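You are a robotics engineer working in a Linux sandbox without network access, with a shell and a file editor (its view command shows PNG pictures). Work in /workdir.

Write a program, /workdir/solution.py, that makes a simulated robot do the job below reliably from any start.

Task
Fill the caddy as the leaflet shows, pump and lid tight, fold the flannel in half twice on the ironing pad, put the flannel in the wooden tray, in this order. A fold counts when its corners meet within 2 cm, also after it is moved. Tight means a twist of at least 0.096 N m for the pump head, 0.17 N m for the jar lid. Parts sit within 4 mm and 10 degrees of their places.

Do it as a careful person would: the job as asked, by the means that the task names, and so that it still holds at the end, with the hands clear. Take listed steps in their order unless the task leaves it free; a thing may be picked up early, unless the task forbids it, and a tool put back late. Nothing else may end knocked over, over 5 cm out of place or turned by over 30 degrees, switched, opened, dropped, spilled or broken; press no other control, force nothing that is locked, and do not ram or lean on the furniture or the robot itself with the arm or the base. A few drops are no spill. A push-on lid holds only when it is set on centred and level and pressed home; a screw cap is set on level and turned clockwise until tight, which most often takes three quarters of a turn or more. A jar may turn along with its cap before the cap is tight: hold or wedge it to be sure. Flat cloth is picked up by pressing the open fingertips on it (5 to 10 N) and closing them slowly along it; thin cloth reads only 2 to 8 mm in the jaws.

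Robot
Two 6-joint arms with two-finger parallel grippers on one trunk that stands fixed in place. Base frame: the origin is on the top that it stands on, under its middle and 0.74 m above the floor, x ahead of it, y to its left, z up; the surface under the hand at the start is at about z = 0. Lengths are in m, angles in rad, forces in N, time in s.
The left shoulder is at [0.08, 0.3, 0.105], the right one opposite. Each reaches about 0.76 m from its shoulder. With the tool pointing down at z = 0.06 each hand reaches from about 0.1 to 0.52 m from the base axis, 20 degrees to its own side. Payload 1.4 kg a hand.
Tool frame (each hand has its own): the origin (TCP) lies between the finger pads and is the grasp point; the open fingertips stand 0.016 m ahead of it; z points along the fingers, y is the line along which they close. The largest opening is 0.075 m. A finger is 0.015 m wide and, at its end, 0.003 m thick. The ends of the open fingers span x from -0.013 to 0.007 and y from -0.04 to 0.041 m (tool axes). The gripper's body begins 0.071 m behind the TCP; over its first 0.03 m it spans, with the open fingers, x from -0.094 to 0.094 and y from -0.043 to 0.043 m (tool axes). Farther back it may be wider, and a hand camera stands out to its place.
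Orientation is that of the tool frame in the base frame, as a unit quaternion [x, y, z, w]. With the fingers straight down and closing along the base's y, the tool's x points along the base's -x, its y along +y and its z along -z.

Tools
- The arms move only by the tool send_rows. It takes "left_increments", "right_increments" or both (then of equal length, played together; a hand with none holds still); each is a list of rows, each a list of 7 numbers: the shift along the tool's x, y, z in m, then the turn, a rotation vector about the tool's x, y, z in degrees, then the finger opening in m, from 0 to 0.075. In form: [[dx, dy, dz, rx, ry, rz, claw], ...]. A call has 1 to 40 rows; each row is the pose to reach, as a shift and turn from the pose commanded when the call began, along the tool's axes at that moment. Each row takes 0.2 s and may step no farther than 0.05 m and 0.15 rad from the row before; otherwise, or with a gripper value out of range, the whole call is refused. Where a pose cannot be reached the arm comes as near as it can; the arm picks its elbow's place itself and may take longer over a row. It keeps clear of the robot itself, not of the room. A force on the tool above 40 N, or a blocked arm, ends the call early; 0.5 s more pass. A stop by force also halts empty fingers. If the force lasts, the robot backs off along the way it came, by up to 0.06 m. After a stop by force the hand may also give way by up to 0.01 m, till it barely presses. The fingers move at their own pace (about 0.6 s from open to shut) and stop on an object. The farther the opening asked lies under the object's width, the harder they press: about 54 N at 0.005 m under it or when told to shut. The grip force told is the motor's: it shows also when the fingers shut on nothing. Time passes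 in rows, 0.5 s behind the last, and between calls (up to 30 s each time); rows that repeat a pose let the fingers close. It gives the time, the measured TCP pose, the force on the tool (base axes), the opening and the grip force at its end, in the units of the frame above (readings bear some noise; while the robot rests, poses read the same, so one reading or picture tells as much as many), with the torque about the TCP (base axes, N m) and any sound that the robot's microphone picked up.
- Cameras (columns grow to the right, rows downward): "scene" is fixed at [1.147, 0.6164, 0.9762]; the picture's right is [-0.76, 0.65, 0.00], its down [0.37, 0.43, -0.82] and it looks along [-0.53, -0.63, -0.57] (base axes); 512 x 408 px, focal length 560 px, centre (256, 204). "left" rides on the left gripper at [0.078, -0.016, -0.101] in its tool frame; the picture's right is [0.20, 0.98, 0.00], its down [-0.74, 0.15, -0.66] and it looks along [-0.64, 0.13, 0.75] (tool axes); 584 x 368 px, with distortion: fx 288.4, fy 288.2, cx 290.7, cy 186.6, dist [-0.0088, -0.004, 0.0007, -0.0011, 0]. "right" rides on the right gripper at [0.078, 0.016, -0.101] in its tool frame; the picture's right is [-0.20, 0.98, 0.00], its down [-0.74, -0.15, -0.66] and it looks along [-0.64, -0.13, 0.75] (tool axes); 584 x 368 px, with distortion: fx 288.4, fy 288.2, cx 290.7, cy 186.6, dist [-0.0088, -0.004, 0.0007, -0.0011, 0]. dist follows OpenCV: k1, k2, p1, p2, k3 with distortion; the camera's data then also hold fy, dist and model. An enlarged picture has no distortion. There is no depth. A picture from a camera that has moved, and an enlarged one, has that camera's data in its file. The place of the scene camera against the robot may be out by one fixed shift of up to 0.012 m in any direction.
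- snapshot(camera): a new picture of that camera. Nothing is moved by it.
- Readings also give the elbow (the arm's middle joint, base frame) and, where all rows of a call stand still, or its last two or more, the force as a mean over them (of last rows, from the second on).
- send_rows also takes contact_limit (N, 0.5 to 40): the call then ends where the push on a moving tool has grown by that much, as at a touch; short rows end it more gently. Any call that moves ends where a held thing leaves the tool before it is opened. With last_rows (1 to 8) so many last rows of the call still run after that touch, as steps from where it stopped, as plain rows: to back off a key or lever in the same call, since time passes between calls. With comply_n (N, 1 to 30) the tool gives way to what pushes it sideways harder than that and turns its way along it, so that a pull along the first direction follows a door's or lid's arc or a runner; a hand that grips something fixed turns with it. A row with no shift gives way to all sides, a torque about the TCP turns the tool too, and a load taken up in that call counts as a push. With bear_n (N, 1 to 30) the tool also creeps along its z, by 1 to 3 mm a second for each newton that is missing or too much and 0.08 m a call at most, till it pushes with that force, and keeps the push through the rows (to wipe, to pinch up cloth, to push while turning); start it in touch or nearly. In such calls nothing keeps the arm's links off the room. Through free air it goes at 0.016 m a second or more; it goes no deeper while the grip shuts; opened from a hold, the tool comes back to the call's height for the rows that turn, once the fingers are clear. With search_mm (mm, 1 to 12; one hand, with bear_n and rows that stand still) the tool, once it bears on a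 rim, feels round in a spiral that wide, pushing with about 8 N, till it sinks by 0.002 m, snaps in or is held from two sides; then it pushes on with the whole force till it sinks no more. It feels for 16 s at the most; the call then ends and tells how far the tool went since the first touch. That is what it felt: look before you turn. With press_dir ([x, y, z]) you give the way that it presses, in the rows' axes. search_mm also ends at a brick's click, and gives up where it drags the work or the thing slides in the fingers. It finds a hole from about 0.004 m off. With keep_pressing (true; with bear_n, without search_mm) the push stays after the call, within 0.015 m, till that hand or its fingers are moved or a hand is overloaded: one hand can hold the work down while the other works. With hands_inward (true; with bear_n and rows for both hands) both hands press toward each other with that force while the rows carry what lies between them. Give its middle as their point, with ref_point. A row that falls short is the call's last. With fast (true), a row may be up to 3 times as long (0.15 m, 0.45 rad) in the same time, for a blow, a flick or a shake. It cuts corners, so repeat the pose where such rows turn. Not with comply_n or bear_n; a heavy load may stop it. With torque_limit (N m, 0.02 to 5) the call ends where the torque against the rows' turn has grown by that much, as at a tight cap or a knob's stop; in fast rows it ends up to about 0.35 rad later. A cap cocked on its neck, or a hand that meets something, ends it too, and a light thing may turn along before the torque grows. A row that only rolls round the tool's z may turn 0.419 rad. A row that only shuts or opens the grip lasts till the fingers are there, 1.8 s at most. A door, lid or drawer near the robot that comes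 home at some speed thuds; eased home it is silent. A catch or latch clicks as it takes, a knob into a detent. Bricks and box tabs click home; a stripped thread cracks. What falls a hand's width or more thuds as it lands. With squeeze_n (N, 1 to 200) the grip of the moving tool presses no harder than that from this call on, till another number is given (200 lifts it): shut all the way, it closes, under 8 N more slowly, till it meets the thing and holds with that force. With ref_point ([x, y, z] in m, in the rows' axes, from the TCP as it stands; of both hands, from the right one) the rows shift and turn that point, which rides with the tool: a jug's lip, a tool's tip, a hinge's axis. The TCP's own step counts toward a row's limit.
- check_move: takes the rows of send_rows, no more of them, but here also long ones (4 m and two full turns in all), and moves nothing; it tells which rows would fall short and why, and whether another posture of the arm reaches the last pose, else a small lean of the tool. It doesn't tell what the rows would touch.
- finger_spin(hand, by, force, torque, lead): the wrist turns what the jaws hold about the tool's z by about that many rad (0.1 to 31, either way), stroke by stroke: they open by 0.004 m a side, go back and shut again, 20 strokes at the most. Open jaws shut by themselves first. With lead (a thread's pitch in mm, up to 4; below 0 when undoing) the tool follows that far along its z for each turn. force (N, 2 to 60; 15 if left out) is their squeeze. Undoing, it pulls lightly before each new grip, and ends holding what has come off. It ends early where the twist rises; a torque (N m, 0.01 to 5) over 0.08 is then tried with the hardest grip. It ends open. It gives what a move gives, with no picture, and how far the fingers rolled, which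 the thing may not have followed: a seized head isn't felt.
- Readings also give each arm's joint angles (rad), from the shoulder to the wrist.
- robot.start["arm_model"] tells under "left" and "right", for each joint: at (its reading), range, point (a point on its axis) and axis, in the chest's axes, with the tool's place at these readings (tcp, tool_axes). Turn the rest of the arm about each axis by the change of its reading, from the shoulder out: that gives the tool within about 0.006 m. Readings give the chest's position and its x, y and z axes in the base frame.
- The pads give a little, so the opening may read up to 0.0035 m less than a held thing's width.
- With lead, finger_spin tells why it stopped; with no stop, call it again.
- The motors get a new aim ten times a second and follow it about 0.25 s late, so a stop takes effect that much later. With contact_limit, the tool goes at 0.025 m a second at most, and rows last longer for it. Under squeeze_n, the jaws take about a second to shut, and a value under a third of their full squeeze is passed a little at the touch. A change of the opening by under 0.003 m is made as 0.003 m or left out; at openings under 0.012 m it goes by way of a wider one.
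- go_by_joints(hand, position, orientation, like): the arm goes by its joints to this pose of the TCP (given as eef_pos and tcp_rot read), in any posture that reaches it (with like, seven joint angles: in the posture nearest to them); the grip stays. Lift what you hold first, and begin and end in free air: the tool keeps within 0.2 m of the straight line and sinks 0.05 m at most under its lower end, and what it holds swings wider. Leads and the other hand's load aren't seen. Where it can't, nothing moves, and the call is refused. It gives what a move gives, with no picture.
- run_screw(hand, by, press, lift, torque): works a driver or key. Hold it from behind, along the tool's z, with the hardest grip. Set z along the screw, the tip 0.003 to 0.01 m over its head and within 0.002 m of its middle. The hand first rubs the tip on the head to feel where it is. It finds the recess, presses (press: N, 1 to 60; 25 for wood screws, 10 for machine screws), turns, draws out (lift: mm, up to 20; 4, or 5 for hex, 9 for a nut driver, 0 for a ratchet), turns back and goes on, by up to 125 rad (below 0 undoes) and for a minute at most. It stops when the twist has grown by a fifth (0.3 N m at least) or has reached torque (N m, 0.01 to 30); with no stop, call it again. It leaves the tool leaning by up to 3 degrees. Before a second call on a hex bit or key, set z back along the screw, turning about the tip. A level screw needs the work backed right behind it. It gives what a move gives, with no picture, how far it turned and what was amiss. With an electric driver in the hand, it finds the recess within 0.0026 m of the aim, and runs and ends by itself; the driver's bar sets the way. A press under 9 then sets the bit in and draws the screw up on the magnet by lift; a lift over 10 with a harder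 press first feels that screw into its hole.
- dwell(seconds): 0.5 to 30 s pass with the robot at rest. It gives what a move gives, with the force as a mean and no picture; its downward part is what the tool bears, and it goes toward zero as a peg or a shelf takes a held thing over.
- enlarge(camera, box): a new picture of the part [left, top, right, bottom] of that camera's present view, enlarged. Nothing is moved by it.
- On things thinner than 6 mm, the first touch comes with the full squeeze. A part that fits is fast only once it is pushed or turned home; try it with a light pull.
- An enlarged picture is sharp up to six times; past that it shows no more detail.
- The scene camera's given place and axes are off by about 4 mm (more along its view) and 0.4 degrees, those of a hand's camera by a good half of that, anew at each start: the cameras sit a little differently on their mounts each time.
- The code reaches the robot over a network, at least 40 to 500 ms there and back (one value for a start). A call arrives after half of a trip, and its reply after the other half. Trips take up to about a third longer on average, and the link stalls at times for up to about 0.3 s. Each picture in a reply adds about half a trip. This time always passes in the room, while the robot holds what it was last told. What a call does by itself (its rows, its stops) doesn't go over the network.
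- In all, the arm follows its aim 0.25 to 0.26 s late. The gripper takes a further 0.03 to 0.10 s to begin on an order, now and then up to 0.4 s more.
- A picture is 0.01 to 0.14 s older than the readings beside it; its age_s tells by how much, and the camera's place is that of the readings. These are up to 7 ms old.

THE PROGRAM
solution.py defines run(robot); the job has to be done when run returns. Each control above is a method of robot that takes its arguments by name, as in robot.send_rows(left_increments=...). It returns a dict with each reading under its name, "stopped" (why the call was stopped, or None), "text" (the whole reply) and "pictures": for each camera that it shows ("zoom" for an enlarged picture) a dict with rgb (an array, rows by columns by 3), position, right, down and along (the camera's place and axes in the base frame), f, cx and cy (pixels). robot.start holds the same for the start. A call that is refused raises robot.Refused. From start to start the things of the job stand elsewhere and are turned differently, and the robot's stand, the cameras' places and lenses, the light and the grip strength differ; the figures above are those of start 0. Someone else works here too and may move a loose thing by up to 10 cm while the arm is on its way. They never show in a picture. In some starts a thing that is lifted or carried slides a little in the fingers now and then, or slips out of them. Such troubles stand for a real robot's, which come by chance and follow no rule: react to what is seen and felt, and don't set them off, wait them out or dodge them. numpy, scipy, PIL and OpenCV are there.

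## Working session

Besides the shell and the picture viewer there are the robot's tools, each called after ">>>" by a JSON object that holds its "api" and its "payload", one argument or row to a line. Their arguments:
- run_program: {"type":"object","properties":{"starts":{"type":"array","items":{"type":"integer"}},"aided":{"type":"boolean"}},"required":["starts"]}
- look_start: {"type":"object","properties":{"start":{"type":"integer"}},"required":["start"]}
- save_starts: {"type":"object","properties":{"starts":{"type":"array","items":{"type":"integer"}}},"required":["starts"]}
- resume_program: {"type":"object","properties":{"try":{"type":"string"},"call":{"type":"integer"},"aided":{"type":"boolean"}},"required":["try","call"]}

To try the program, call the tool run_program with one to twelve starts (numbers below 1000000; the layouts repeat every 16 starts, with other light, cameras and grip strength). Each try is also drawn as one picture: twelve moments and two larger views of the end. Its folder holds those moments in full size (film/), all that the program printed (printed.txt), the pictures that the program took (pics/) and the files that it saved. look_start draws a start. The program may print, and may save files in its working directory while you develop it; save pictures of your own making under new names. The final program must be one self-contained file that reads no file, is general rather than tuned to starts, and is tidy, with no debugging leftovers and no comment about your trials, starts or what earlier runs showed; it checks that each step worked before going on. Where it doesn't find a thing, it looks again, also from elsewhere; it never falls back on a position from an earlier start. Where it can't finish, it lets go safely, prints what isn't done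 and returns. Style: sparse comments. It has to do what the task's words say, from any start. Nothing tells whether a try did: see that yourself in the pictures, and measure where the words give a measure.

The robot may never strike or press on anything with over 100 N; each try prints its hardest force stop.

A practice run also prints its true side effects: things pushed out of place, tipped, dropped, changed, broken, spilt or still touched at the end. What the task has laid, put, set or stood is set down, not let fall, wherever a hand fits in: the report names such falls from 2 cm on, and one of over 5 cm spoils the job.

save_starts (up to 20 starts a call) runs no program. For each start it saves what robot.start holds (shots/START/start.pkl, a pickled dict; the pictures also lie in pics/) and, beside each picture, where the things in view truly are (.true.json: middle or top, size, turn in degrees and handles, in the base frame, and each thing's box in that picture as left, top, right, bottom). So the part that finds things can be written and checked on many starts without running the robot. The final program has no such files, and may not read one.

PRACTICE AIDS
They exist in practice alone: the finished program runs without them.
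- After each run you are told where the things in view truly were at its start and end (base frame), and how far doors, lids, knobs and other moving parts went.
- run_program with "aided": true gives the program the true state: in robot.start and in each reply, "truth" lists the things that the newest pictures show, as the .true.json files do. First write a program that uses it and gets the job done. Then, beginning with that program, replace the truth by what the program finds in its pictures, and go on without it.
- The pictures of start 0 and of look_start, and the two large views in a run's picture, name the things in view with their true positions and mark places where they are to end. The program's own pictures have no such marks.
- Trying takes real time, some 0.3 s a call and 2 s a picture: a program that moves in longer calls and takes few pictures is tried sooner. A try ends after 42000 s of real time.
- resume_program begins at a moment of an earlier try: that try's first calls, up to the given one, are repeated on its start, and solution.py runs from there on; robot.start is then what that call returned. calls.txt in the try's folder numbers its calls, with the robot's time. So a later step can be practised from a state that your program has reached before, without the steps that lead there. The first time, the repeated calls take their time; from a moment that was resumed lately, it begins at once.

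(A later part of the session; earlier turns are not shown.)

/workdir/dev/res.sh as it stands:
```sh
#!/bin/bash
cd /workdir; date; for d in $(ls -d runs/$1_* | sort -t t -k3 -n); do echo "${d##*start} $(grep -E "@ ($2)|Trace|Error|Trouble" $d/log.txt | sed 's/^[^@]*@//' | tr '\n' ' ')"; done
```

>>> {"api": "run_program", "payload": {
  "starts": [400,411,304,401,403,308,307,300,402,309,410],
  "aided": true
}}

```text
start 400: the program did not end by itself; ended at 261 s after 148 calls; force stops 0; side effects: none; picture: runs/058_start400/film.png
truly, at the start (base frame, m): dispenser bottle middle [0.331, -0.718, 0.049], turned 115.0 degrees; hand cream jar middle [0.336, -0.536, 0.021], turned 95.0 degrees; tealight holder middle [0.423, -0.653, 0.017], turned 89.0 degrees; red tealight middle [0.422, -0.572, 0.008], turned 62.0 degrees; amber glass shade middle [0.423, -0.491, 0.028], turned 89.0 degrees; soap dish middle [0.496, -0.669, 0.008], turned -173.0 degrees; slatted soap rest middle [0.335, -0.472, 0.008], turned 90.0 degrees; honey soap middle [0.495, -0.511, 0.011], turned 171.0 degrees; pump head middle [0.351, -0.62, 0.051], turned 95.0 degrees; jar lid middle [0.415, -0.771, 0.007], turned 91.0 degrees; flannel middle [0.324, -0.249, 0.025], its own corners [[0.48, -0.384, 0.026], [0.459, -0.103, 0.027], [0.176, -0.119, 0.025], [0.197, -0.4, 0.025]], 100% lying open; ironing pad top [0.325, -0.25, 0.022], turned 92.0 degrees; wooden tray top [0.231, 0.061, 0.005], turned 82.0 degrees; bamboo caddy middle [0.23, -0.615, 0.009], turned 90.0 degrees; caddy leaflet middle [0.059, -0.654, 0.133], turned 90.0 degrees; pump block middle [0.344, -0.621, 0.027], turned 95.0 degrees
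truly, at the end (base frame, m): dispenser bottle middle [0.331, -0.718, 0.049], turned 115.0 degrees; hand cream jar middle [0.336, -0.536, 0.021], turned 95.0 degrees; tealight holder middle [0.423, -0.653, 0.017], turned 89.0 degrees; red tealight middle [0.422, -0.572, 0.008], turned 62.0 degrees; amber glass shade middle [0.423, -0.491, 0.028], turned 89.0 degrees; soap dish middle [0.496, -0.669, 0.008], turned -173.0 degrees; slatted soap rest middle [0.335, -0.472, 0.008], turned 90.0 degrees; honey soap middle [0.495, -0.511, 0.011], turned 171.0 degrees; pump head middle [0.351, -0.62, 0.051], turned 95.0 degrees; jar lid middle [0.415, -0.771, 0.007], turned 91.0 degrees; flannel middle [0.249, 0.116, 0.022], its own corners [[0.207, 0.184, 0.019], [0.206, 0.179, 0.028], [0.206, 0.185, 0.008], [0.205, 0.189, 0.049]], 26% lying open; ironing pad top [0.325, -0.25, 0.022], turned 92.0 degrees; wooden tray top [0.236, 0.08, 0.005], turned 81.0 degrees; wooden tray middle [0.236, 0.08, 0.015], turned 81.0 degrees; ironing pad middle [0.325, -0.25, 0.011], turned 92.0 degrees; bamboo caddy middle [0.23, -0.615, 0.009], turned 90.0 degrees
solution.py:2414: RuntimeWarning: invalid value encountered in power
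  im=(255*(im/255.)**0.8).astype(np.uint8)
solution.py:2414: RuntimeWarning: invalid value encountered in cast
  im=(255*(im/255.)**0.8).astype(np.uint8)

start 411: the program did not end by itself; ended at 273 s after 150 calls; force stops 0; side effects: none; picture: runs/058_start411/film.png
truly, at the start (base frame, m): dispenser bottle middle [0.325, -0.72, 0.049], turned 103.0 degrees; hand cream jar middle [0.332, -0.559, 0.021], turned 92.0 degrees; tealight holder middle [0.42, -0.645, 0.017], turned 90.0 degrees; red tealight middle [0.42, -0.585, 0.008], turned 90.0 degrees; amber glass shade middle [0.428, -0.519, 0.028], turned 86.0 degrees; soap dish middle [0.499, -0.674, 0.008], turned 168.0 degrees; slatted soap rest middle [0.342, -0.484, 0.008], turned 73.0 degrees; honey soap middle [0.509, -0.532, 0.011], turned 176.0 degrees; pump head middle [0.33, -0.64, 0.051], turned 94.0 degrees; jar lid middle [0.413, -0.727, 0.007], turned 91.0 degrees; flannel middle [0.331, -0.239, 0.025], its own corners [[0.479, -0.384, 0.026], [0.476, -0.102, 0.027], [0.192, -0.101, 0.025], [0.195, -0.382, 0.025]], 100% lying open; ironing pad top [0.332, -0.241, 0.022], turned 88.0 degrees; wooden tray top [0.266, 0.085, 0.005], turned 79.0 degrees; bamboo caddy middle [0.23, -0.615, 0.009], turned 90.0 degrees; caddy leaflet middle [0.048, -0.641, 0.133], turned 92.0 degrees; pump block middle [0.324, -0.641, 0.027], turned 94.0 degrees
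truly, at the end (base frame, m): dispenser bottle middle [0.325, -0.72, 0.049], turned 103.0 degrees; hand cream jar middle [0.332, -0.559, 0.021], turned 92.0 degrees; tealight holder middle [0.42, -0.645, 0.017], turned 90.0 degrees; red tealight middle [0.42, -0.585, 0.008], turned 90.0 degrees; amber glass shade middle [0.428, -0.519, 0.028], turned 86.0 degrees; soap dish middle [0.499, -0.674, 0.008], turned 168.0 degrees; slatted soap rest middle [0.342, -0.484, 0.008], turned 73.0 degrees; honey soap middle [0.509, -0.532, 0.011], turned 176.0 degrees; pump head middle [0.33, -0.64, 0.051], turned 94.0 degrees; jar lid middle [0.413, -0.727, 0.007], turned 91.0 degrees; flannel middle [0.279, 0.128, 0.02], its own corners [[0.24, 0.201, 0.021], [0.23, 0.202, 0.015], [0.228, 0.201, 0.008], [0.241, 0.195, 0.05]], 27% lying open; ironing pad top [0.332, -0.241, 0.022], turned 88.0 degrees; wooden tray top [0.269, 0.095, 0.005], turned 79.0 degrees; wooden tray middle [0.269, 0.095, 0.015], turned 79.0 degrees; ironing pad middle [0.332, -0.241, 0.011], turned 88.0 degrees; bamboo caddy middle [0.23, -0.615, 0.009], turned 90.0 degrees
solution.py:2414: RuntimeWarning: invalid value encountered in power
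  im=(255*(im/255.)**0.8).astype(np.uint8)
solution.py:2414: RuntimeWarning: invalid value encountered in cast
  im=(255*(im/255.)**0.8).astype(np.uint8)

start 304: the program did not end by itself; ended at 230 s after 148 calls; force stops 0; side effects: none; picture: runs/058_start304/film.png
truly, at the start (base frame, m): dispenser bottle middle [0.331, -0.718, 0.049], turned 115.0 degrees; hand cream jar middle [0.336, -0.536, 0.021], turned 95.0 degrees; tealight holder middle [0.423, -0.653, 0.017], turned 89.0 degrees; red tealight middle [0.422, -0.572, 0.008], turned 62.0 degrees; amber glass shade middle [0.423, -0.491, 0.028], turned 89.0 degrees; soap dish middle [0.496, -0.669, 0.008], turned -173.0 degrees; slatted soap rest middle [0.335, -0.472, 0.008], turned 90.0 degrees; honey soap middle [0.495, -0.511, 0.011], turned 171.0 degrees; pump head middle [0.351, -0.62, 0.051], turned 95.0 degrees; jar lid middle [0.415, -0.771, 0.007], turned 91.0 degrees; flannel middle [0.324, -0.249, 0.025], its own corners [[0.48, -0.384, 0.026], [0.459, -0.103, 0.027], [0.176, -0.119, 0.025], [0.197, -0.4, 0.025]], 100% lying open; ironing pad top [0.325, -0.25, 0.022], turned 92.0 degrees; wooden tray top [0.231, 0.061, 0.005], turned 82.0 degrees; bamboo caddy middle [0.23, -0.615, 0.009], turned 90.0 degrees; caddy leaflet middle [0.059, -0.654, 0.133], turned 90.0 degrees; pump block middle [0.344, -0.621, 0.027], turned 95.0 degrees
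truly, at the end (base frame, m): dispenser bottle middle [0.331, -0.718, 0.049], turned 115.0 degrees; hand cream jar middle [0.336, -0.536, 0.021], turned 95.0 degrees; tealight holder middle [0.423, -0.653, 0.017], turned 89.0 degrees; red tealight middle [0.422, -0.572, 0.008], turned 62.0 degrees; amber glass shade middle [0.423, -0.491, 0.028], turned 89.0 degrees; soap dish middle [0.496, -0.669, 0.008], turned -173.0 degrees; slatted soap rest middle [0.335, -0.472, 0.008], turned 90.0 degrees; honey soap middle [0.495, -0.511, 0.011], turned 171.0 degrees; pump head middle [0.351, -0.62, 0.051], turned 95.0 degrees; jar lid middle [0.415, -0.771, 0.007], turned 91.0 degrees; flannel middle [0.244, 0.115, 0.02], its own corners [[0.196, 0.187, 0.021], [0.191, 0.188, 0.016], [0.19, 0.188, 0.008], [0.205, 0.182, 0.051]], 26% lying open; ironing pad top [0.325, -0.251, 0.022], turned 92.0 degrees; wooden tray top [0.235, 0.081, 0.005], turned 82.0 degrees; wooden tray middle [0.235, 0.081, 0.015], turned 82.0 degrees; ironing pad middle [0.325, -0.251, 0.011], turned 92.0 degrees; bamboo caddy middle [0.23, -0.615, 0.009], turned 90.0 degrees
solution.py:2414: RuntimeWarning: invalid value encountered in power
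  im=(255*(im/255.)**0.8).astype(np.uint8)
solution.py:2414: RuntimeWarning: invalid value encountered in cast
  im=(255*(im/255.)**0.8).astype(np.uint8)

start 401: the program did not end by itself; ended at 277 s after 140 calls; force stops 0; side effects: none; picture: runs/058_start401/film.png
truly, at the start (base frame, m): dispenser bottle middle [0.283, -0.778, 0.049], turned 113.0 degrees; hand cream jar middle [0.275, -0.604, 0.021], turned 82.0 degrees; tealight holder middle [0.37, -0.695, 0.017], turned 90.0 degrees; red tealight middle [0.434, -0.636, 0.008], turned 73.0 degrees; amber glass shade middle [0.367, -0.556, 0.028], turned 75.0 degrees; soap dish middle [0.455, -0.785, 0.008], turned 179.0 degrees; slatted soap rest middle [0.285, -0.522, 0.008], turned 90.0 degrees; honey soap middle [0.448, -0.557, 0.011], turned -158.0 degrees; pump head middle [0.301, -0.697, 0.051], turned 98.0 degrees; jar lid middle [0.382, -0.774, 0.007], turned 91.0 degrees; flannel middle [0.297, -0.3, 0.025], its own corners [[0.462, -0.425, 0.026], [0.424, -0.146, 0.027], [0.142, -0.18, 0.025], [0.181, -0.459, 0.025]], 100% lying open; ironing pad top [0.299, -0.301, 0.022], turned 95.0 degrees; wooden tray top [0.23, 0.028, 0.005], turned 89.0 degrees; bamboo caddy middle [0.18, -0.665, 0.009], turned 90.0 degrees; caddy leaflet middle [-0.06, -0.607, 0.133], turned 81.0 degrees; pump block middle [0.295, -0.698, 0.027], turned 98.0 degrees
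truly, at the end (base frame, m): dispenser bottle middle [0.283, -0.778, 0.049], turned 113.0 degrees; hand cream jar middle [0.275, -0.604, 0.021], turned 82.0 degrees; tealight holder middle [0.37, -0.695, 0.017], turned 90.0 degrees; red tealight middle [0.434, -0.636, 0.008], turned 73.0 degrees; amber glass shade middle [0.367, -0.556, 0.028], turned 75.0 degrees; soap dish middle [0.455, -0.785, 0.008], turned 179.0 degrees; slatted soap rest middle [0.285, -0.522, 0.008], turned 90.0 degrees; honey soap middle [0.448, -0.557, 0.011], turned -158.0 degrees; pump head middle [0.301, -0.697, 0.051], turned 98.0 degrees; jar lid middle [0.382, -0.774, 0.007], turned 91.0 degrees; flannel middle [0.238, 0.064, 0.021], its own corners [[0.176, 0.129, 0.017], [0.177, 0.124, 0.022], [0.178, 0.127, 0.008], [0.177, 0.126, 0.042]], 26% lying open; ironing pad top [0.299, -0.301, 0.022], turned 95.0 degrees; wooden tray top [0.23, 0.029, 0.005], turned 89.0 degrees; wooden tray middle [0.23, 0.029, 0.015], turned 89.0 degrees; ironing pad middle [0.299, -0.301, 0.011], turned 95.0 degrees; bamboo caddy middle [0.18, -0.665, 0.009], turned 90.0 degrees
solution.py:2414: RuntimeWarning: invalid value encountered in power
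  im=(255*(im/255.)**0.8).astype(np.uint8)
solution.py:2414: RuntimeWarning: invalid value encountered in cast
  im=(255*(im/255.)**0.8).astype(np.uint8)

start 403: the program did not end by itself; ended at 284 s after 140 calls; force stops 0; side effects: none; picture: runs/058_start403/film.png
truly, at the start (base frame, m): dispenser bottle middle [0.351, -0.719, 0.049], turned 86.0 degrees; hand cream jar middle [0.326, -0.539, 0.021], turned 94.0 degrees; tealight holder middle [0.42, -0.645, 0.017], turned 90.0 degrees; red tealight middle [0.42, -0.585, 0.008], turned 90.0 degrees; amber glass shade middle [0.429, -0.517, 0.028], turned 86.0 degrees; soap dish middle [0.497, -0.669, 0.008], turned 178.0 degrees; slatted soap rest middle [0.345, -0.467, 0.008], turned 88.0 degrees; honey soap middle [0.505, -0.552, 0.011], turned 168.0 degrees; pump head middle [0.342, -0.618, 0.051], turned 81.0 degrees; jar lid middle [0.448, -0.753, 0.007], turned 89.0 degrees; flannel middle [0.293, -0.262, 0.025], its own corners [[0.444, -0.402, 0.026], [0.434, -0.121, 0.027], [0.15, -0.127, 0.025], [0.16, -0.408, 0.025]], 100% lying open; ironing pad top [0.294, -0.263, 0.022], turned 90.0 degrees; wooden tray top [0.255, 0.064, 0.005], turned 81.0 degrees; bamboo caddy middle [0.23, -0.615, 0.009], turned 90.0 degrees; pump block middle [0.336, -0.617, 0.027], turned 81.0 degrees; caddy leaflet middle [-0.015, -0.64, 0.133], turned 81.0 degrees
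truly, at the end (base frame, m): dispenser bottle middle [0.351, -0.719, 0.049], turned 86.0 degrees; hand cream jar middle [0.326, -0.539, 0.021], turned 94.0 degrees; tealight holder middle [0.42, -0.645, 0.017], turned 90.0 degrees; red tealight middle [0.42, -0.585, 0.008], turned 90.0 degrees; amber glass shade middle [0.429, -0.517, 0.028], turned 86.0 degrees; soap dish middle [0.497, -0.669, 0.008], turned 178.0 degrees; slatted soap rest middle [0.345, -0.467, 0.008], turned 88.0 degrees; honey soap middle [0.505, -0.552, 0.011], turned 168.0 degrees; pump head middle [0.342, -0.618, 0.051], turned 81.0 degrees; jar lid middle [0.448, -0.753, 0.007], turned 89.0 degrees; flannel middle [0.264, 0.108, 0.022], its own corners [[0.216, 0.173, 0.008], [0.212, 0.171, 0.014], [0.211, 0.168, 0.008], [0.222, 0.185, 0.047]], 26% lying open; ironing pad top [0.293, -0.267, 0.022], turned 90.0 degrees; wooden tray top [0.255, 0.066, 0.005], turned 80.0 degrees; wooden tray middle [0.255, 0.066, 0.015], turned 80.0 degrees; ironing pad middle [0.293, -0.267, 0.011], turned 90.0 degrees; bamboo caddy middle [0.23, -0.615, 0.009], turned 90.0 degrees
solution.py:2414: RuntimeWarning: invalid value encountered in power
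  im=(255*(im/255.)**0.8).astype(np.uint8)
solution.py:2414: RuntimeWarning: invalid value encountered in cast
  im=(255*(im/255.)**0.8).astype(np.uint8)

start 308: the program did not end by itself; ended at 221 s after 141 calls; force stops 0; side effects: none; picture: runs/058_start308/film.png
truly, at the start (base frame, m): dispenser bottle middle [0.33, -0.739, 0.049], turned 98.0 degrees; hand cream jar middle [0.321, -0.55, 0.021], turned 84.0 degrees; tealight holder middle [0.414, -0.646, 0.017], turned 94.0 degrees; red tealight middle [0.411, -0.562, 0.008], turned 96.0 degrees; amber glass shade middle [0.42, -0.48, 0.028], turned 79.0 degrees; soap dish middle [0.501, -0.695, 0.008], turned 161.0 degrees; slatted soap rest middle [0.335, -0.472, 0.008], turned 90.0 degrees; honey soap middle [0.505, -0.492, 0.011], turned -162.0 degrees; pump head middle [0.339, -0.631, 0.051], turned 87.0 degrees; jar lid middle [0.413, -0.769, 0.007], turned 82.0 degrees; flannel middle [0.31, -0.254, 0.025], its own corners [[0.457, -0.399, 0.026], [0.455, -0.118, 0.027], [0.172, -0.114, 0.025], [0.173, -0.396, 0.025]], 100% lying open; ironing pad top [0.311, -0.255, 0.022], turned 88.0 degrees; wooden tray top [0.363, 0.072, 0.005], turned 78.0 degrees; bamboo caddy middle [0.23, -0.615, 0.009], turned 90.0 degrees; caddy leaflet middle [0.022, -0.671, 0.133], turned 99.0 degrees; pump block middle [0.333, -0.63, 0.027], turned 87.0 degrees
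truly, at the end (base frame, m): dispenser bottle middle [0.33, -0.739, 0.049], turned 98.0 degrees; hand cream jar middle [0.321, -0.55, 0.021], turned 84.0 degrees; tealight holder middle [0.414, -0.646, 0.017], turned 94.0 degrees; red tealight middle [0.411, -0.562, 0.008], turned 96.0 degrees; amber glass shade middle [0.42, -0.48, 0.028], turned 79.0 degrees; soap dish middle [0.501, -0.695, 0.008], turned 161.0 degrees; slatted soap rest middle [0.335, -0.472, 0.008], turned 90.0 degrees; honey soap middle [0.505, -0.492, 0.011], turned -162.0 degrees; pump head middle [0.339, -0.631, 0.051], turned 87.0 degrees; jar lid middle [0.413, -0.769, 0.007], turned 82.0 degrees; flannel middle [0.375, 0.1, 0.021], its own corners [[0.333, 0.177, 0.023], [0.342, 0.178, 0.024], [0.331, 0.178, 0.008], [0.328, 0.172, 0.04]], 26% lying open; ironing pad top [0.311, -0.255, 0.022], turned 88.0 degrees; wooden tray top [0.363, 0.072, 0.005], turned 78.0 degrees; wooden tray middle [0.363, 0.072, 0.015], turned 78.0 degrees; ironing pad middle [0.311, -0.255, 0.011], turned 88.0 degrees; bamboo caddy middle [0.23, -0.615, 0.009], turned 90.0 degrees
solution.py:2414: RuntimeWarning: invalid value encountered in power
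  im=(255*(im/255.)**0.8).astype(np.uint8)
solution.py:2414: RuntimeWarning: invalid value encountered in cast
  im=(255*(im/255.)**0.8).astype(np.uint8)

start 307: the program did not end by itself; ended at 270 s after 152 calls; force stops 0; side effects: none; picture: runs/058_start307/film.png
truly, at the start (base frame, m): dispenser bottle middle [0.351, -0.719, 0.049], turned 86.0 degrees; hand cream jar middle [0.326, -0.539, 0.021], turned 94.0 degrees; tealight holder middle [0.42, -0.645, 0.017], turned 90.0 degrees; red tealight middle [0.42, -0.585, 0.008], turned 90.0 degrees; amber glass shade middle [0.429, -0.517, 0.028], turned 86.0 degrees; soap dish middle [0.497, -0.669, 0.008], turned 178.0 degrees; slatted soap rest middle [0.345, -0.467, 0.008], turned 88.0 degrees; honey soap middle [0.505, -0.552, 0.011], turned 168.0 degrees; pump head middle [0.342, -0.618, 0.051], turned 81.0 degrees; jar lid middle [0.448, -0.753, 0.007], turned 89.0 degrees; flannel middle [0.293, -0.262, 0.025], its own corners [[0.444, -0.402, 0.026], [0.434, -0.121, 0.027], [0.15, -0.127, 0.025], [0.16, -0.408, 0.025]], 100% lying open; ironing pad top [0.294, -0.263, 0.022], turned 90.0 degrees; wooden tray top [0.255, 0.064, 0.005], turned 81.0 degrees; bamboo caddy middle [0.23, -0.615, 0.009], turned 90.0 degrees; pump block middle [0.336, -0.617, 0.027], turned 81.0 degrees; caddy leaflet middle [-0.015, -0.64, 0.133], turned 81.0 degrees
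truly, at the end (base frame, m): dispenser bottle middle [0.351, -0.719, 0.049], turned 86.0 degrees; hand cream jar middle [0.326, -0.539, 0.021], turned 94.0 degrees; tealight holder middle [0.42, -0.645, 0.017], turned 90.0 degrees; red tealight middle [0.42, -0.585, 0.008], turned 90.0 degrees; amber glass shade middle [0.429, -0.517, 0.028], turned 86.0 degrees; soap dish middle [0.497, -0.669, 0.008], turned 178.0 degrees; slatted soap rest middle [0.345, -0.467, 0.008], turned 88.0 degrees; honey soap middle [0.505, -0.552, 0.011], turned 168.0 degrees; pump head middle [0.342, -0.618, 0.051], turned 81.0 degrees; jar lid middle [0.448, -0.753, 0.007], turned 89.0 degrees; flannel middle [0.273, 0.097, 0.019], its own corners [[0.227, 0.171, 0.029], [0.222, 0.172, 0.021], [0.225, 0.171, 0.008], [0.229, 0.17, 0.035]], 26% lying open; ironing pad top [0.294, -0.263, 0.022], turned 90.0 degrees; wooden tray top [0.255, 0.066, 0.005], turned 81.0 degrees; wooden tray middle [0.255, 0.066, 0.015], turned 81.0 degrees; ironing pad middle [0.294, -0.263, 0.011], turned 90.0 degrees; bamboo caddy middle [0.23, -0.615, 0.009], turned 90.0 degrees
solution.py:2414: RuntimeWarning: invalid value encountered in power
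  im=(255*(im/255.)**0.8).astype(np.uint8)
solution.py:2414: RuntimeWarning: invalid value encountered in cast
  im=(255*(im/255.)**0.8).astype(np.uint8)

start 300: the program did not end by itself; ended at 246 s after 140 calls; force stops 0; side effects: none; picture: runs/058_start300/film.png
truly, at the start (base frame, m): dispenser bottle middle [0.296, -0.75, 0.049], turned 95.0 degrees; hand cream jar middle [0.277, -0.589, 0.021], turned 87.0 degrees; tealight holder middle [0.37, -0.695, 0.017], turned 90.0 degrees; red tealight middle [0.465, -0.555, 0.008], turned 90.0 degrees; amber glass shade middle [0.394, -0.552, 0.028], turned 97.0 degrees; soap dish middle [0.447, -0.75, 0.008], turned -168.0 degrees; slatted soap rest middle [0.285, -0.522, 0.008], turned 90.0 degrees; honey soap middle [0.45, -0.641, 0.011], turned 178.0 degrees; pump head middle [0.285, -0.668, 0.051], turned 82.0 degrees; jar lid middle [0.341, -0.822, 0.007], turned 100.0 degrees; flannel middle [0.309, -0.305, 0.025], its own corners [[0.464, -0.442, 0.026], [0.446, -0.161, 0.027], [0.163, -0.174, 0.025], [0.181, -0.455, 0.025]], 100% lying open; ironing pad top [0.31, -0.306, 0.022], turned 91.0 degrees; wooden tray top [0.226, 0.045, 0.005], turned 119.0 degrees; caddy leaflet middle [-0.034, -0.693, 0.133], turned 90.0 degrees; bamboo caddy middle [0.18, -0.665, 0.009], turned 90.0 degrees; pump block middle [0.279, -0.667, 0.027], turned 82.0 degrees
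truly, at the end (base frame, m): dispenser bottle middle [0.296, -0.75, 0.049], turned 95.0 degrees; hand cream jar middle [0.277, -0.589, 0.021], turned 87.0 degrees; tealight holder middle [0.37, -0.695, 0.017], turned 90.0 degrees; red tealight middle [0.465, -0.555, 0.008], turned 90.0 degrees; amber glass shade middle [0.394, -0.552, 0.028], turned 97.0 degrees; soap dish middle [0.447, -0.75, 0.008], turned -168.0 degrees; slatted soap rest middle [0.285, -0.522, 0.008], turned 90.0 degrees; honey soap middle [0.45, -0.641, 0.011], turned 178.0 degrees; pump head middle [0.285, -0.668, 0.051], turned 82.0 degrees; jar lid middle [0.341, -0.822, 0.007], turned 100.0 degrees; flannel middle [0.204, 0.074, 0.019], its own corners [[0.113, 0.096, 0.021], [0.119, 0.1, 0.014], [0.116, 0.097, 0.008], [0.117, 0.09, 0.043]], 27% lying open; ironing pad top [0.31, -0.307, 0.022], turned 91.0 degrees; wooden tray top [0.226, 0.046, 0.005], turned 119.0 degrees; wooden tray middle [0.226, 0.046, 0.015], turned 119.0 degrees; ironing pad middle [0.31, -0.307, 0.011], turned 91.0 degrees; pump block middle [0.279, -0.667, 0.027], turned 82.0 degrees
solution.py:2414: RuntimeWarning: invalid value encountered in power
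  im=(255*(im/255.)**0.8).astype(np.uint8)
solution.py:2414: RuntimeWarning: invalid value encountered in cast
  im=(255*(im/255.)**0.8).astype(np.uint8)

start 402: the program did not end by itself; ended at 249 s after 163 calls; force stops 0; side effects: none; picture: runs/058_start402/film.png
truly, at the start (base frame, m): dispenser bottle middle [0.325, -0.729, 0.049], turned 102.0 degrees; hand cream jar middle [0.349, -0.558, 0.021], turned 85.0 degrees; tealight holder middle [0.42, -0.645, 0.017], turned 90.0 degrees; red tealight middle [0.42, -0.585, 0.008], turned 90.0 degrees; amber glass shade middle [0.433, -0.519, 0.028], turned 72.0 degrees; soap dish middle [0.504, -0.678, 0.008], turned 171.0 degrees; slatted soap rest middle [0.344, -0.487, 0.008], turned 85.0 degrees; honey soap middle [0.51, -0.549, 0.011], turned -178.0 degrees; pump head middle [0.345, -0.637, 0.051], turned 105.0 degrees; jar lid middle [0.416, -0.758, 0.007], turned 69.0 degrees; flannel middle [0.319, -0.263, 0.025], its own corners [[0.473, -0.4, 0.026], [0.458, -0.119, 0.027], [0.174, -0.13, 0.025], [0.19, -0.411, 0.025]], 100% lying open; ironing pad top [0.321, -0.264, 0.022], turned 91.0 degrees; wooden tray top [0.23, 0.053, 0.005], turned 79.0 degrees; bamboo caddy middle [0.23, -0.615, 0.009], turned 90.0 degrees; pump block middle [0.339, -0.638, 0.027], turned 105.0 degrees; caddy leaflet middle [-0.012, -0.643, 0.133], turned 91.0 degrees
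truly, at the end (base frame, m): dispenser bottle middle [0.325, -0.729, 0.049], turned 102.0 degrees; hand cream jar middle [0.349, -0.558, 0.021], turned 85.0 degrees; tealight holder middle [0.42, -0.645, 0.017], turned 90.0 degrees; red tealight middle [0.42, -0.585, 0.008], turned 90.0 degrees; amber glass shade middle [0.433, -0.519, 0.028], turned 72.0 degrees; soap dish middle [0.504, -0.678, 0.008], turned 171.0 degrees; slatted soap rest middle [0.344, -0.487, 0.008], turned 85.0 degrees; honey soap middle [0.51, -0.549, 0.011], turned -178.0 degrees; pump head middle [0.345, -0.637, 0.051], turned 105.0 degrees; jar lid middle [0.416, -0.758, 0.007], turned 69.0 degrees; flannel middle [0.244, 0.104, 0.019], its own corners [[0.197, 0.181, 0.021], [0.196, 0.181, 0.015], [0.193, 0.181, 0.008], [0.201, 0.176, 0.033]], 27% lying open; ironing pad top [0.321, -0.264, 0.022], turned 91.0 degrees; wooden tray top [0.235, 0.072, 0.005], turned 79.0 degrees; wooden tray middle [0.235, 0.072, 0.015], turned 79.0 degrees; ironing pad middle [0.321, -0.264, 0.011], turned 91.0 degrees; bamboo caddy middle [0.23, -0.615, 0.009], turned 90.0 degrees
solution.py:2414: RuntimeWarning: invalid value encountered in power
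  im=(255*(im/255.)**0.8).astype(np.uint8)
solution.py:2414: RuntimeWarning: invalid value encountered in cast
  im=(255*(im/255.)**0.8).astype(np.uint8)

start 309: the program did not end by itself; ended at 291 s after 156 calls; force stops 0; side effects: none; picture: runs/058_start309/film.png
truly, at the start (base frame, m): dispenser bottle middle [0.344, -0.704, 0.049], turned 110.0 degrees; hand cream jar middle [0.33, -0.542, 0.021], turned 86.0 degrees; tealight holder middle [0.422, -0.648, 0.017], turned 89.0 degrees; red tealight middle [0.437, -0.567, 0.008], turned 52.0 degrees; amber glass shade middle [0.429, -0.47, 0.028], turned 73.0 degrees; soap dish middle [0.502, -0.695, 0.008], turned -170.0 degrees; slatted soap rest middle [0.338, -0.457, 0.008], turned 84.0 degrees; honey soap middle [0.513, -0.497, 0.011], turned 167.0 degrees; pump head middle [0.348, -0.619, 0.051], turned 93.0 degrees; jar lid middle [0.423, -0.746, 0.007], turned 97.0 degrees; flannel middle [0.309, -0.246, 0.025], its own corners [[0.465, -0.381, 0.026], [0.446, -0.101, 0.027], [0.162, -0.115, 0.025], [0.181, -0.396, 0.025]], 100% lying open; ironing pad top [0.31, -0.247, 0.022], turned 91.0 degrees; wooden tray top [0.295, 0.084, 0.005], turned 77.0 degrees; bamboo caddy middle [0.23, -0.615, 0.009], turned 90.0 degrees; pump block middle [0.342, -0.619, 0.027], turned 93.0 degrees; caddy leaflet middle [0.002, -0.656, 0.133], turned 100.0 degrees
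truly, at the end (base frame, m): dispenser bottle middle [0.344, -0.704, 0.049], turned 110.0 degrees; hand cream jar middle [0.33, -0.542, 0.021], turned 86.0 degrees; tealight holder middle [0.422, -0.648, 0.017], turned 89.0 degrees; red tealight middle [0.437, -0.567, 0.008], turned 52.0 degrees; amber glass shade middle [0.429, -0.47, 0.028], turned 73.0 degrees; soap dish middle [0.502, -0.695, 0.008], turned -170.0 degrees; slatted soap rest middle [0.338, -0.457, 0.008], turned 84.0 degrees; honey soap middle [0.513, -0.497, 0.011], turned 167.0 degrees; pump head middle [0.348, -0.619, 0.051], turned 93.0 degrees; jar lid middle [0.423, -0.746, 0.007], turned 97.0 degrees; flannel middle [0.308, 0.122, 0.02], its own corners [[0.271, 0.198, 0.03], [0.266, 0.199, 0.02], [0.265, 0.199, 0.008], [0.266, 0.193, 0.04]], 27% lying open; ironing pad top [0.31, -0.248, 0.022], turned 92.0 degrees; wooden tray top [0.296, 0.091, 0.005], turned 77.0 degrees; wooden tray middle [0.296, 0.091, 0.015], turned 77.0 degrees; ironing pad middle [0.31, -0.248, 0.011], turned 92.0 degrees; bamboo caddy middle [0.23, -0.615, 0.009], turned 90.0 degrees
solution.py:2414: RuntimeWarning: invalid value encountered in power
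  im=(255*(im/255.)**0.8).astype(np.uint8)
solution.py:2414: RuntimeWarning: invalid value encountered in cast
  im=(255*(im/255.)**0.8).astype(np.uint8)

start 410: the program did not end by itself; ended at 210 s after 141 calls; force stops 0; side effects: none; picture: runs/058_start410/film.png
truly, at the start (base frame, m): dispenser bottle middle [0.279, -0.804, 0.049], turned 103.0 degrees; hand cream jar middle [0.3, -0.628, 0.021], turned 100.0 degrees; tealight holder middle [0.37, -0.695, 0.017], turned 90.0 degrees; red tealight middle [0.432, -0.601, 0.008], turned 97.0 degrees; amber glass shade middle [0.373, -0.519, 0.028], turned 116.0 degrees; soap dish middle [0.449, -0.786, 0.008], turned -176.0 degrees; slatted soap rest middle [0.285, -0.504, 0.008], turned 93.0 degrees; honey soap middle [0.456, -0.527, 0.011], turned -179.0 degrees; pump head middle [0.29, -0.717, 0.051], turned 106.0 degrees; jar lid middle [0.376, -0.803, 0.007], turned 87.0 degrees; flannel middle [0.322, -0.287, 0.025], its own corners [[0.473, -0.428, 0.026], [0.463, -0.147, 0.027], [0.179, -0.151, 0.025], [0.189, -0.433, 0.025]], 100% lying open; ironing pad top [0.323, -0.288, 0.022], turned 90.0 degrees; wooden tray top [0.339, 0.036, 0.005], turned 94.0 degrees; bamboo caddy middle [0.18, -0.665, 0.009], turned 90.0 degrees; caddy leaflet middle [-0.031, -0.724, 0.133], turned 90.0 degrees; pump block middle [0.284, -0.718, 0.027], turned 106.0 degrees
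truly, at the end (base frame, m): dispenser bottle middle [0.279, -0.804, 0.049], turned 103.0 degrees; hand cream jar middle [0.3, -0.628, 0.021], turned 100.0 degrees; tealight holder middle [0.37, -0.695, 0.017], turned 90.0 degrees; red tealight middle [0.432, -0.601, 0.008], turned 97.0 degrees; amber glass shade middle [0.373, -0.519, 0.028], turned 116.0 degrees; soap dish middle [0.449, -0.786, 0.008], turned -176.0 degrees; slatted soap rest middle [0.285, -0.504, 0.008], turned 93.0 degrees; honey soap middle [0.456, -0.527, 0.011], turned -179.0 degrees; pump head middle [0.29, -0.717, 0.051], turned 106.0 degrees; jar lid middle [0.376, -0.803, 0.007], turned 87.0 degrees; flannel middle [0.34, 0.074, 0.02], its own corners [[0.284, 0.134, 0.009], [0.277, 0.126, 0.023], [0.279, 0.129, 0.008], [0.263, 0.131, 0.031]], 28% lying open; ironing pad top [0.323, -0.29, 0.022], turned 90.0 degrees; wooden tray top [0.339, 0.038, 0.005], turned 93.0 degrees; wooden tray middle [0.339, 0.038, 0.015], turned 93.0 degrees; ironing pad middle [0.323, -0.29, 0.011], turned 90.0 degrees; bamboo caddy middle [0.18, -0.665, 0.009], turned 90.0 degrees
solution.py:2414: RuntimeWarning: invalid value encountered in power
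  im=(255*(im/255.)**0.8).astype(np.uint8)
solution.py:2414: RuntimeWarning: invalid value encountered in cast
  im=(255*(im/255.)**0.8).astype(np.uint8)
```

```bash
cd /workdir; dev/res.sh 058 'F1|SEC|TO_|PU|OV|SH|PK|ROOM|OUT|EVN|!!'
```

```text
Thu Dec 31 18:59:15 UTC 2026
300  F1 [[3,-15],[-10,-5]]  SEC [[-2,5],[5,2],[-2,-10],[-2,4]] **15**  OUT [14,17,29,15]  ROOM [0,0,0] err [-4,1]  EVN [14,17,29,10] **19**  OV 26  PU [13,17,29,10] z [18,28,29,43] 19  SH l53 w11.1 [0,-12,41]  TO_ [[1,-1],[5,-2],[-2,-9],[-5,12]] **21**  PK0 [[-71,92],[-68,93],[-74,99],[-77,80]] z27 **18**  PK1 [[-71,98],[-67,98],[-74,99],[-76,87]] z28 **14**  PK2 [[-71,98],[-67,99],[-74,99],[-75,90]] z40 **12**  PKL [[-71,98],[-67,99],[-74,99],[-74,91]] z43 **10** 
304  F1 [[9,-18],[-7,0]]  SEC [[-5,2],[-2,0],[1,-6],[6,5]] **13**  OUT [8,10,16,5]  ROOM [4,20,0] err [-4,1]  EVN [7,8,13,3] **12**  OV 8  PU [7,8,13,3] z [25,35,40,48] 12  SH l45 w9.5 [1,-16,44]  TO_ [[-4,3],[-3,-4],[2,-5],[6,6]] **14**  PK0 [[-61,94],[-59,99],[-55,99],[-51,93]] z33 **11**  PK1 [[-60,99],[-59,99],[-55,99],[-48,94]] z38 **13**  PK2 [[-60,99],[-59,99],[-55,99],[-45,93]] z50 **16**  PKL [[-60,99],[-59,99],[-54,99],[-44,96]] z51 **16** 
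307  F1 [[2,-8],[-2,11]]  SEC [[-2,-4],[-1,4],[3,-5],[0,5]] **10**  OUT [6,-2,7,-3]  ROOM [0,0,0] err [-4,7]  EVN [6,-3,7,-3] **11**  OV 5  OV 5  OV 6  OV 6  PU [6,-2,8,-2] z [25,40,45,50] 11  SH l45 w9.0 [-2,-15,41]  TO_ [[0,-4],[-4,0],[2,-4],[1,8]] **12**  PK0 [[-47,99],[-51,98],[-45,99],[-46,92]] z31 **8**  PK1 [[-47,99],[-50,99],[-45,99],[-44,96]] z34 **7**  PK2 [[-47,99],[-50,99],[-45,99],[-42,98]] z35 **8**  PKL [[-47,99],[-50,99],[-45,99],[-43,98]] z35 **7** 
308  F1 [[2,-19],[-12,-7]]  SEC [[-4,2],[6,-5],[0,-2],[-2,4]] **12**  OUT [10,17,14,8]  ROOM [0,0,0] err [5,3]  EVN [9,12,11,6] **9**  OV 8  PU [10,12,11,6] z [24,34,40,50] 9  SH l49 w9.4 [-2,-14,42]  TO_ [[-3,0],[6,-9],[0,0],[-2,10]] **21**  PK0 [[-55,93],[-45,100],[-52,95],[-53,90]] z30 **13**  PK1 [[-55,96],[-44,99],[-52,95],[-55,90]] z35 **13**  PK2 [[-54,97],[-43,99],[-52,95],[-55,90]] z39 **14**  PKL [[-54,97],[-43,99],[-52,96],[-56,90]] z40 **15** 
309  F1 [[-1,-10],[-8,3]]  SEC [[-2,-7],[2,-1],[3,-1],[-2,9]] **16**  OUT [1,-6,-6,-15]  ROOM [0,0,0] err [0,3]  EVN [1,-6,-6,-15] **16**  OV 1  OV 1  OV 4  OV 4  PU [4,0,-1,-9] z [25,38,44,46] 13  SH l49 w8.8 [-1,-13,41]  TO_ [[-1,-6],[0,-2],[3,0],[-2,8]] **14**  PK0 [[-51,100],[-50,96],[-48,93],[-53,85]] z31 **15**  PK1 [[-51,100],[-50,100],[-46,100],[-51,94]] z32 **8**  PK2 [[-52,100],[-51,100],[-46,100],[-49,93]] z45 **7**  PKL [[-52,100],[-51,100],[-46,100],[-50,94]] z40 **7** 
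400  F1 [[3,-14],[-8,5]]  SEC [[-2,7],[2,6],[1,-12],[-1,0]] **19**  OUT [1,2,20,8]  ROOM [4,20,0] err [0,3]  EVN [1,-1,16,6] **17**  OV 15  PU [1,-1,16,6] z [25,32,30,46] 17  SH l45 w8.9 [-1,-15,42]  TO_ [[1,7],[1,7],[1,-14],[-3,0]] **20**  PK0 [[-49,90],[-49,88],[-48,99],[-54,94]] z37 **11**  PK1 [[-45,99],[-44,93],[-44,99],[-49,101]] z43 **9**  PK2 [[-45,99],[-44,93],[-44,99],[-47,103]] z49 **10**  PKL [[-45,99],[-44,93],[-44,99],[-47,103]] z49 **10** 
401  F1 [[3,-16],[-4,-3]]  SEC [[0,6],[1,4],[0,-13],[-1,3]] **18**  OUT [6,8,25,9]  ROOM [0,0,0] err [-13,0]  EVN [3,6,23,7] **19**  OV 19  PU [3,5,23,7] z [25,32,31,49] 19  SH l49 w9.2 [1,-14,42]  TO_ [[1,7],[0,0],[-1,-13],[-1,6]] **21**  PK0 [[-54,85],[-55,90],[-55,100],[-57,86]] z33 **15**  PK1 [[-53,92],[-54,92],[-55,100],[-55,91]] z39 **9**  PK2 [[-52,98],[-53,94],[-54,100],[-53,96]] z42 **6**  PKL [[-52,98],[-53,95],[-54,100],[-53,97]] z42 **5** 
402  F1 [[4,-11],[-8,7]]  SEC [[-3,1],[1,2],[-1,-9],[3,7]] **16**  OUT [7,5,17,0]  ROOM [5,20,0] err [-4,-5]  EVN [5,4,11,-1] **13**  OV 5  OV 6  OV 7  OV 9  PU [9,7,14,2] z [25,32,39,46] 13  SH l45 w9.4 [0,-15,41]  TO_ [[-4,1],[-1,-3],[0,-8],[4,10]] **18**  PK0 [[-63,96],[-59,98],[-58,100],[-55,88]] z33 **12**  PK1 [[-62,98],[-59,99],[-58,100],[-54,92]] z33 **10**  PK2 [[-62,99],[-59,99],[-58,100],[-53,96]] z33 **9**  PKL [[-62,99],[-59,99],[-58,100],[-53,96]] z33 **9** 
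403  F1 [[5,-19],[-5,-5]]  SEC [[-3,7],[-1,4],[1,-11],[3,1]] **18**  OUT [14,17,32,20]  ROOM [0,0,0] err [-4,2]  EVN [14,17,34,17] **20**  OV 21  PU [7,11,9,25] z [12,16,3,37] 18  SH l47 w16.0 [-4,-6,31]  TO_ [[-4,10],[-2,2],[4,-11],[2,-1]] **22**  PK0 [[-60,92],[-60,95],[-56,99],[-57,100]] z35 **9**  PK1 [[-61,94],[-60,96],[-56,99],[-54,104]] z43 **12**  PK2 [[-60,93],[-60,96],[-56,99],[-53,110]] z47 **18**  PKL [[-60,93],[-60,96],[-56,99],[-52,112]] z47 **20** 
410  F1 [[-2,-13],[-6,5]]  SEC [[-1,-4],[1,10],[5,-9],[-5,2]] **19**  OUT [11,-3,16,5]  ROOM [0,0,0] err [-5,3]  EVN [11,-3,14,5] **17**  OV 14  PU [11,-3,14,5] z [24,32,29,46] 17  SH l45 w9.0 [0,-16,41]  TO_ [[2,-2],[3,11],[6,-16],[-11,8]] **30**  PK0 [[-54,95],[-55,85],[-49,100],[-69,89]] z23 **22**  PK1 [[-53,96],[-55,91],[-48,100],[-68,95]] z26 **21**  PK2 [[-53,96],[-54,92],[-48,100],[-68,96]] z31 **21**  PKL [[-53,95],[-56,92],[-48,100],[-69,98]] z31 **21** 
411  F1 [[5,-10],[-6,4]]  SEC [[-6,1],[-2,3],[4,-10],[3,6]] **16**  OUT [11,9,22,6]  ROOM [2,10,0] err [0,3]  EVN [11,7,21,5] **16**  OV 11  PU [11,7,21,5] z [24,38,37,49] 16  SH l45 w9.6 [1,-15,42]  TO_ [[-6,2],[-5,0],[7,-10],[4,8]] **19**  PK0 [[-59,98],[-58,98],[-47,98],[-49,89]] z40 **14**  PK1 [[-60,98],[-58,98],[-47,98],[-46,92]] z46 **14**  PK2 [[-59,97],[-58,98],[-48,99],[-45,92]] z51 **15**  PKL [[-59,97],[-58,98],[-48,99],[-46,93]] z50 **14** 
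```

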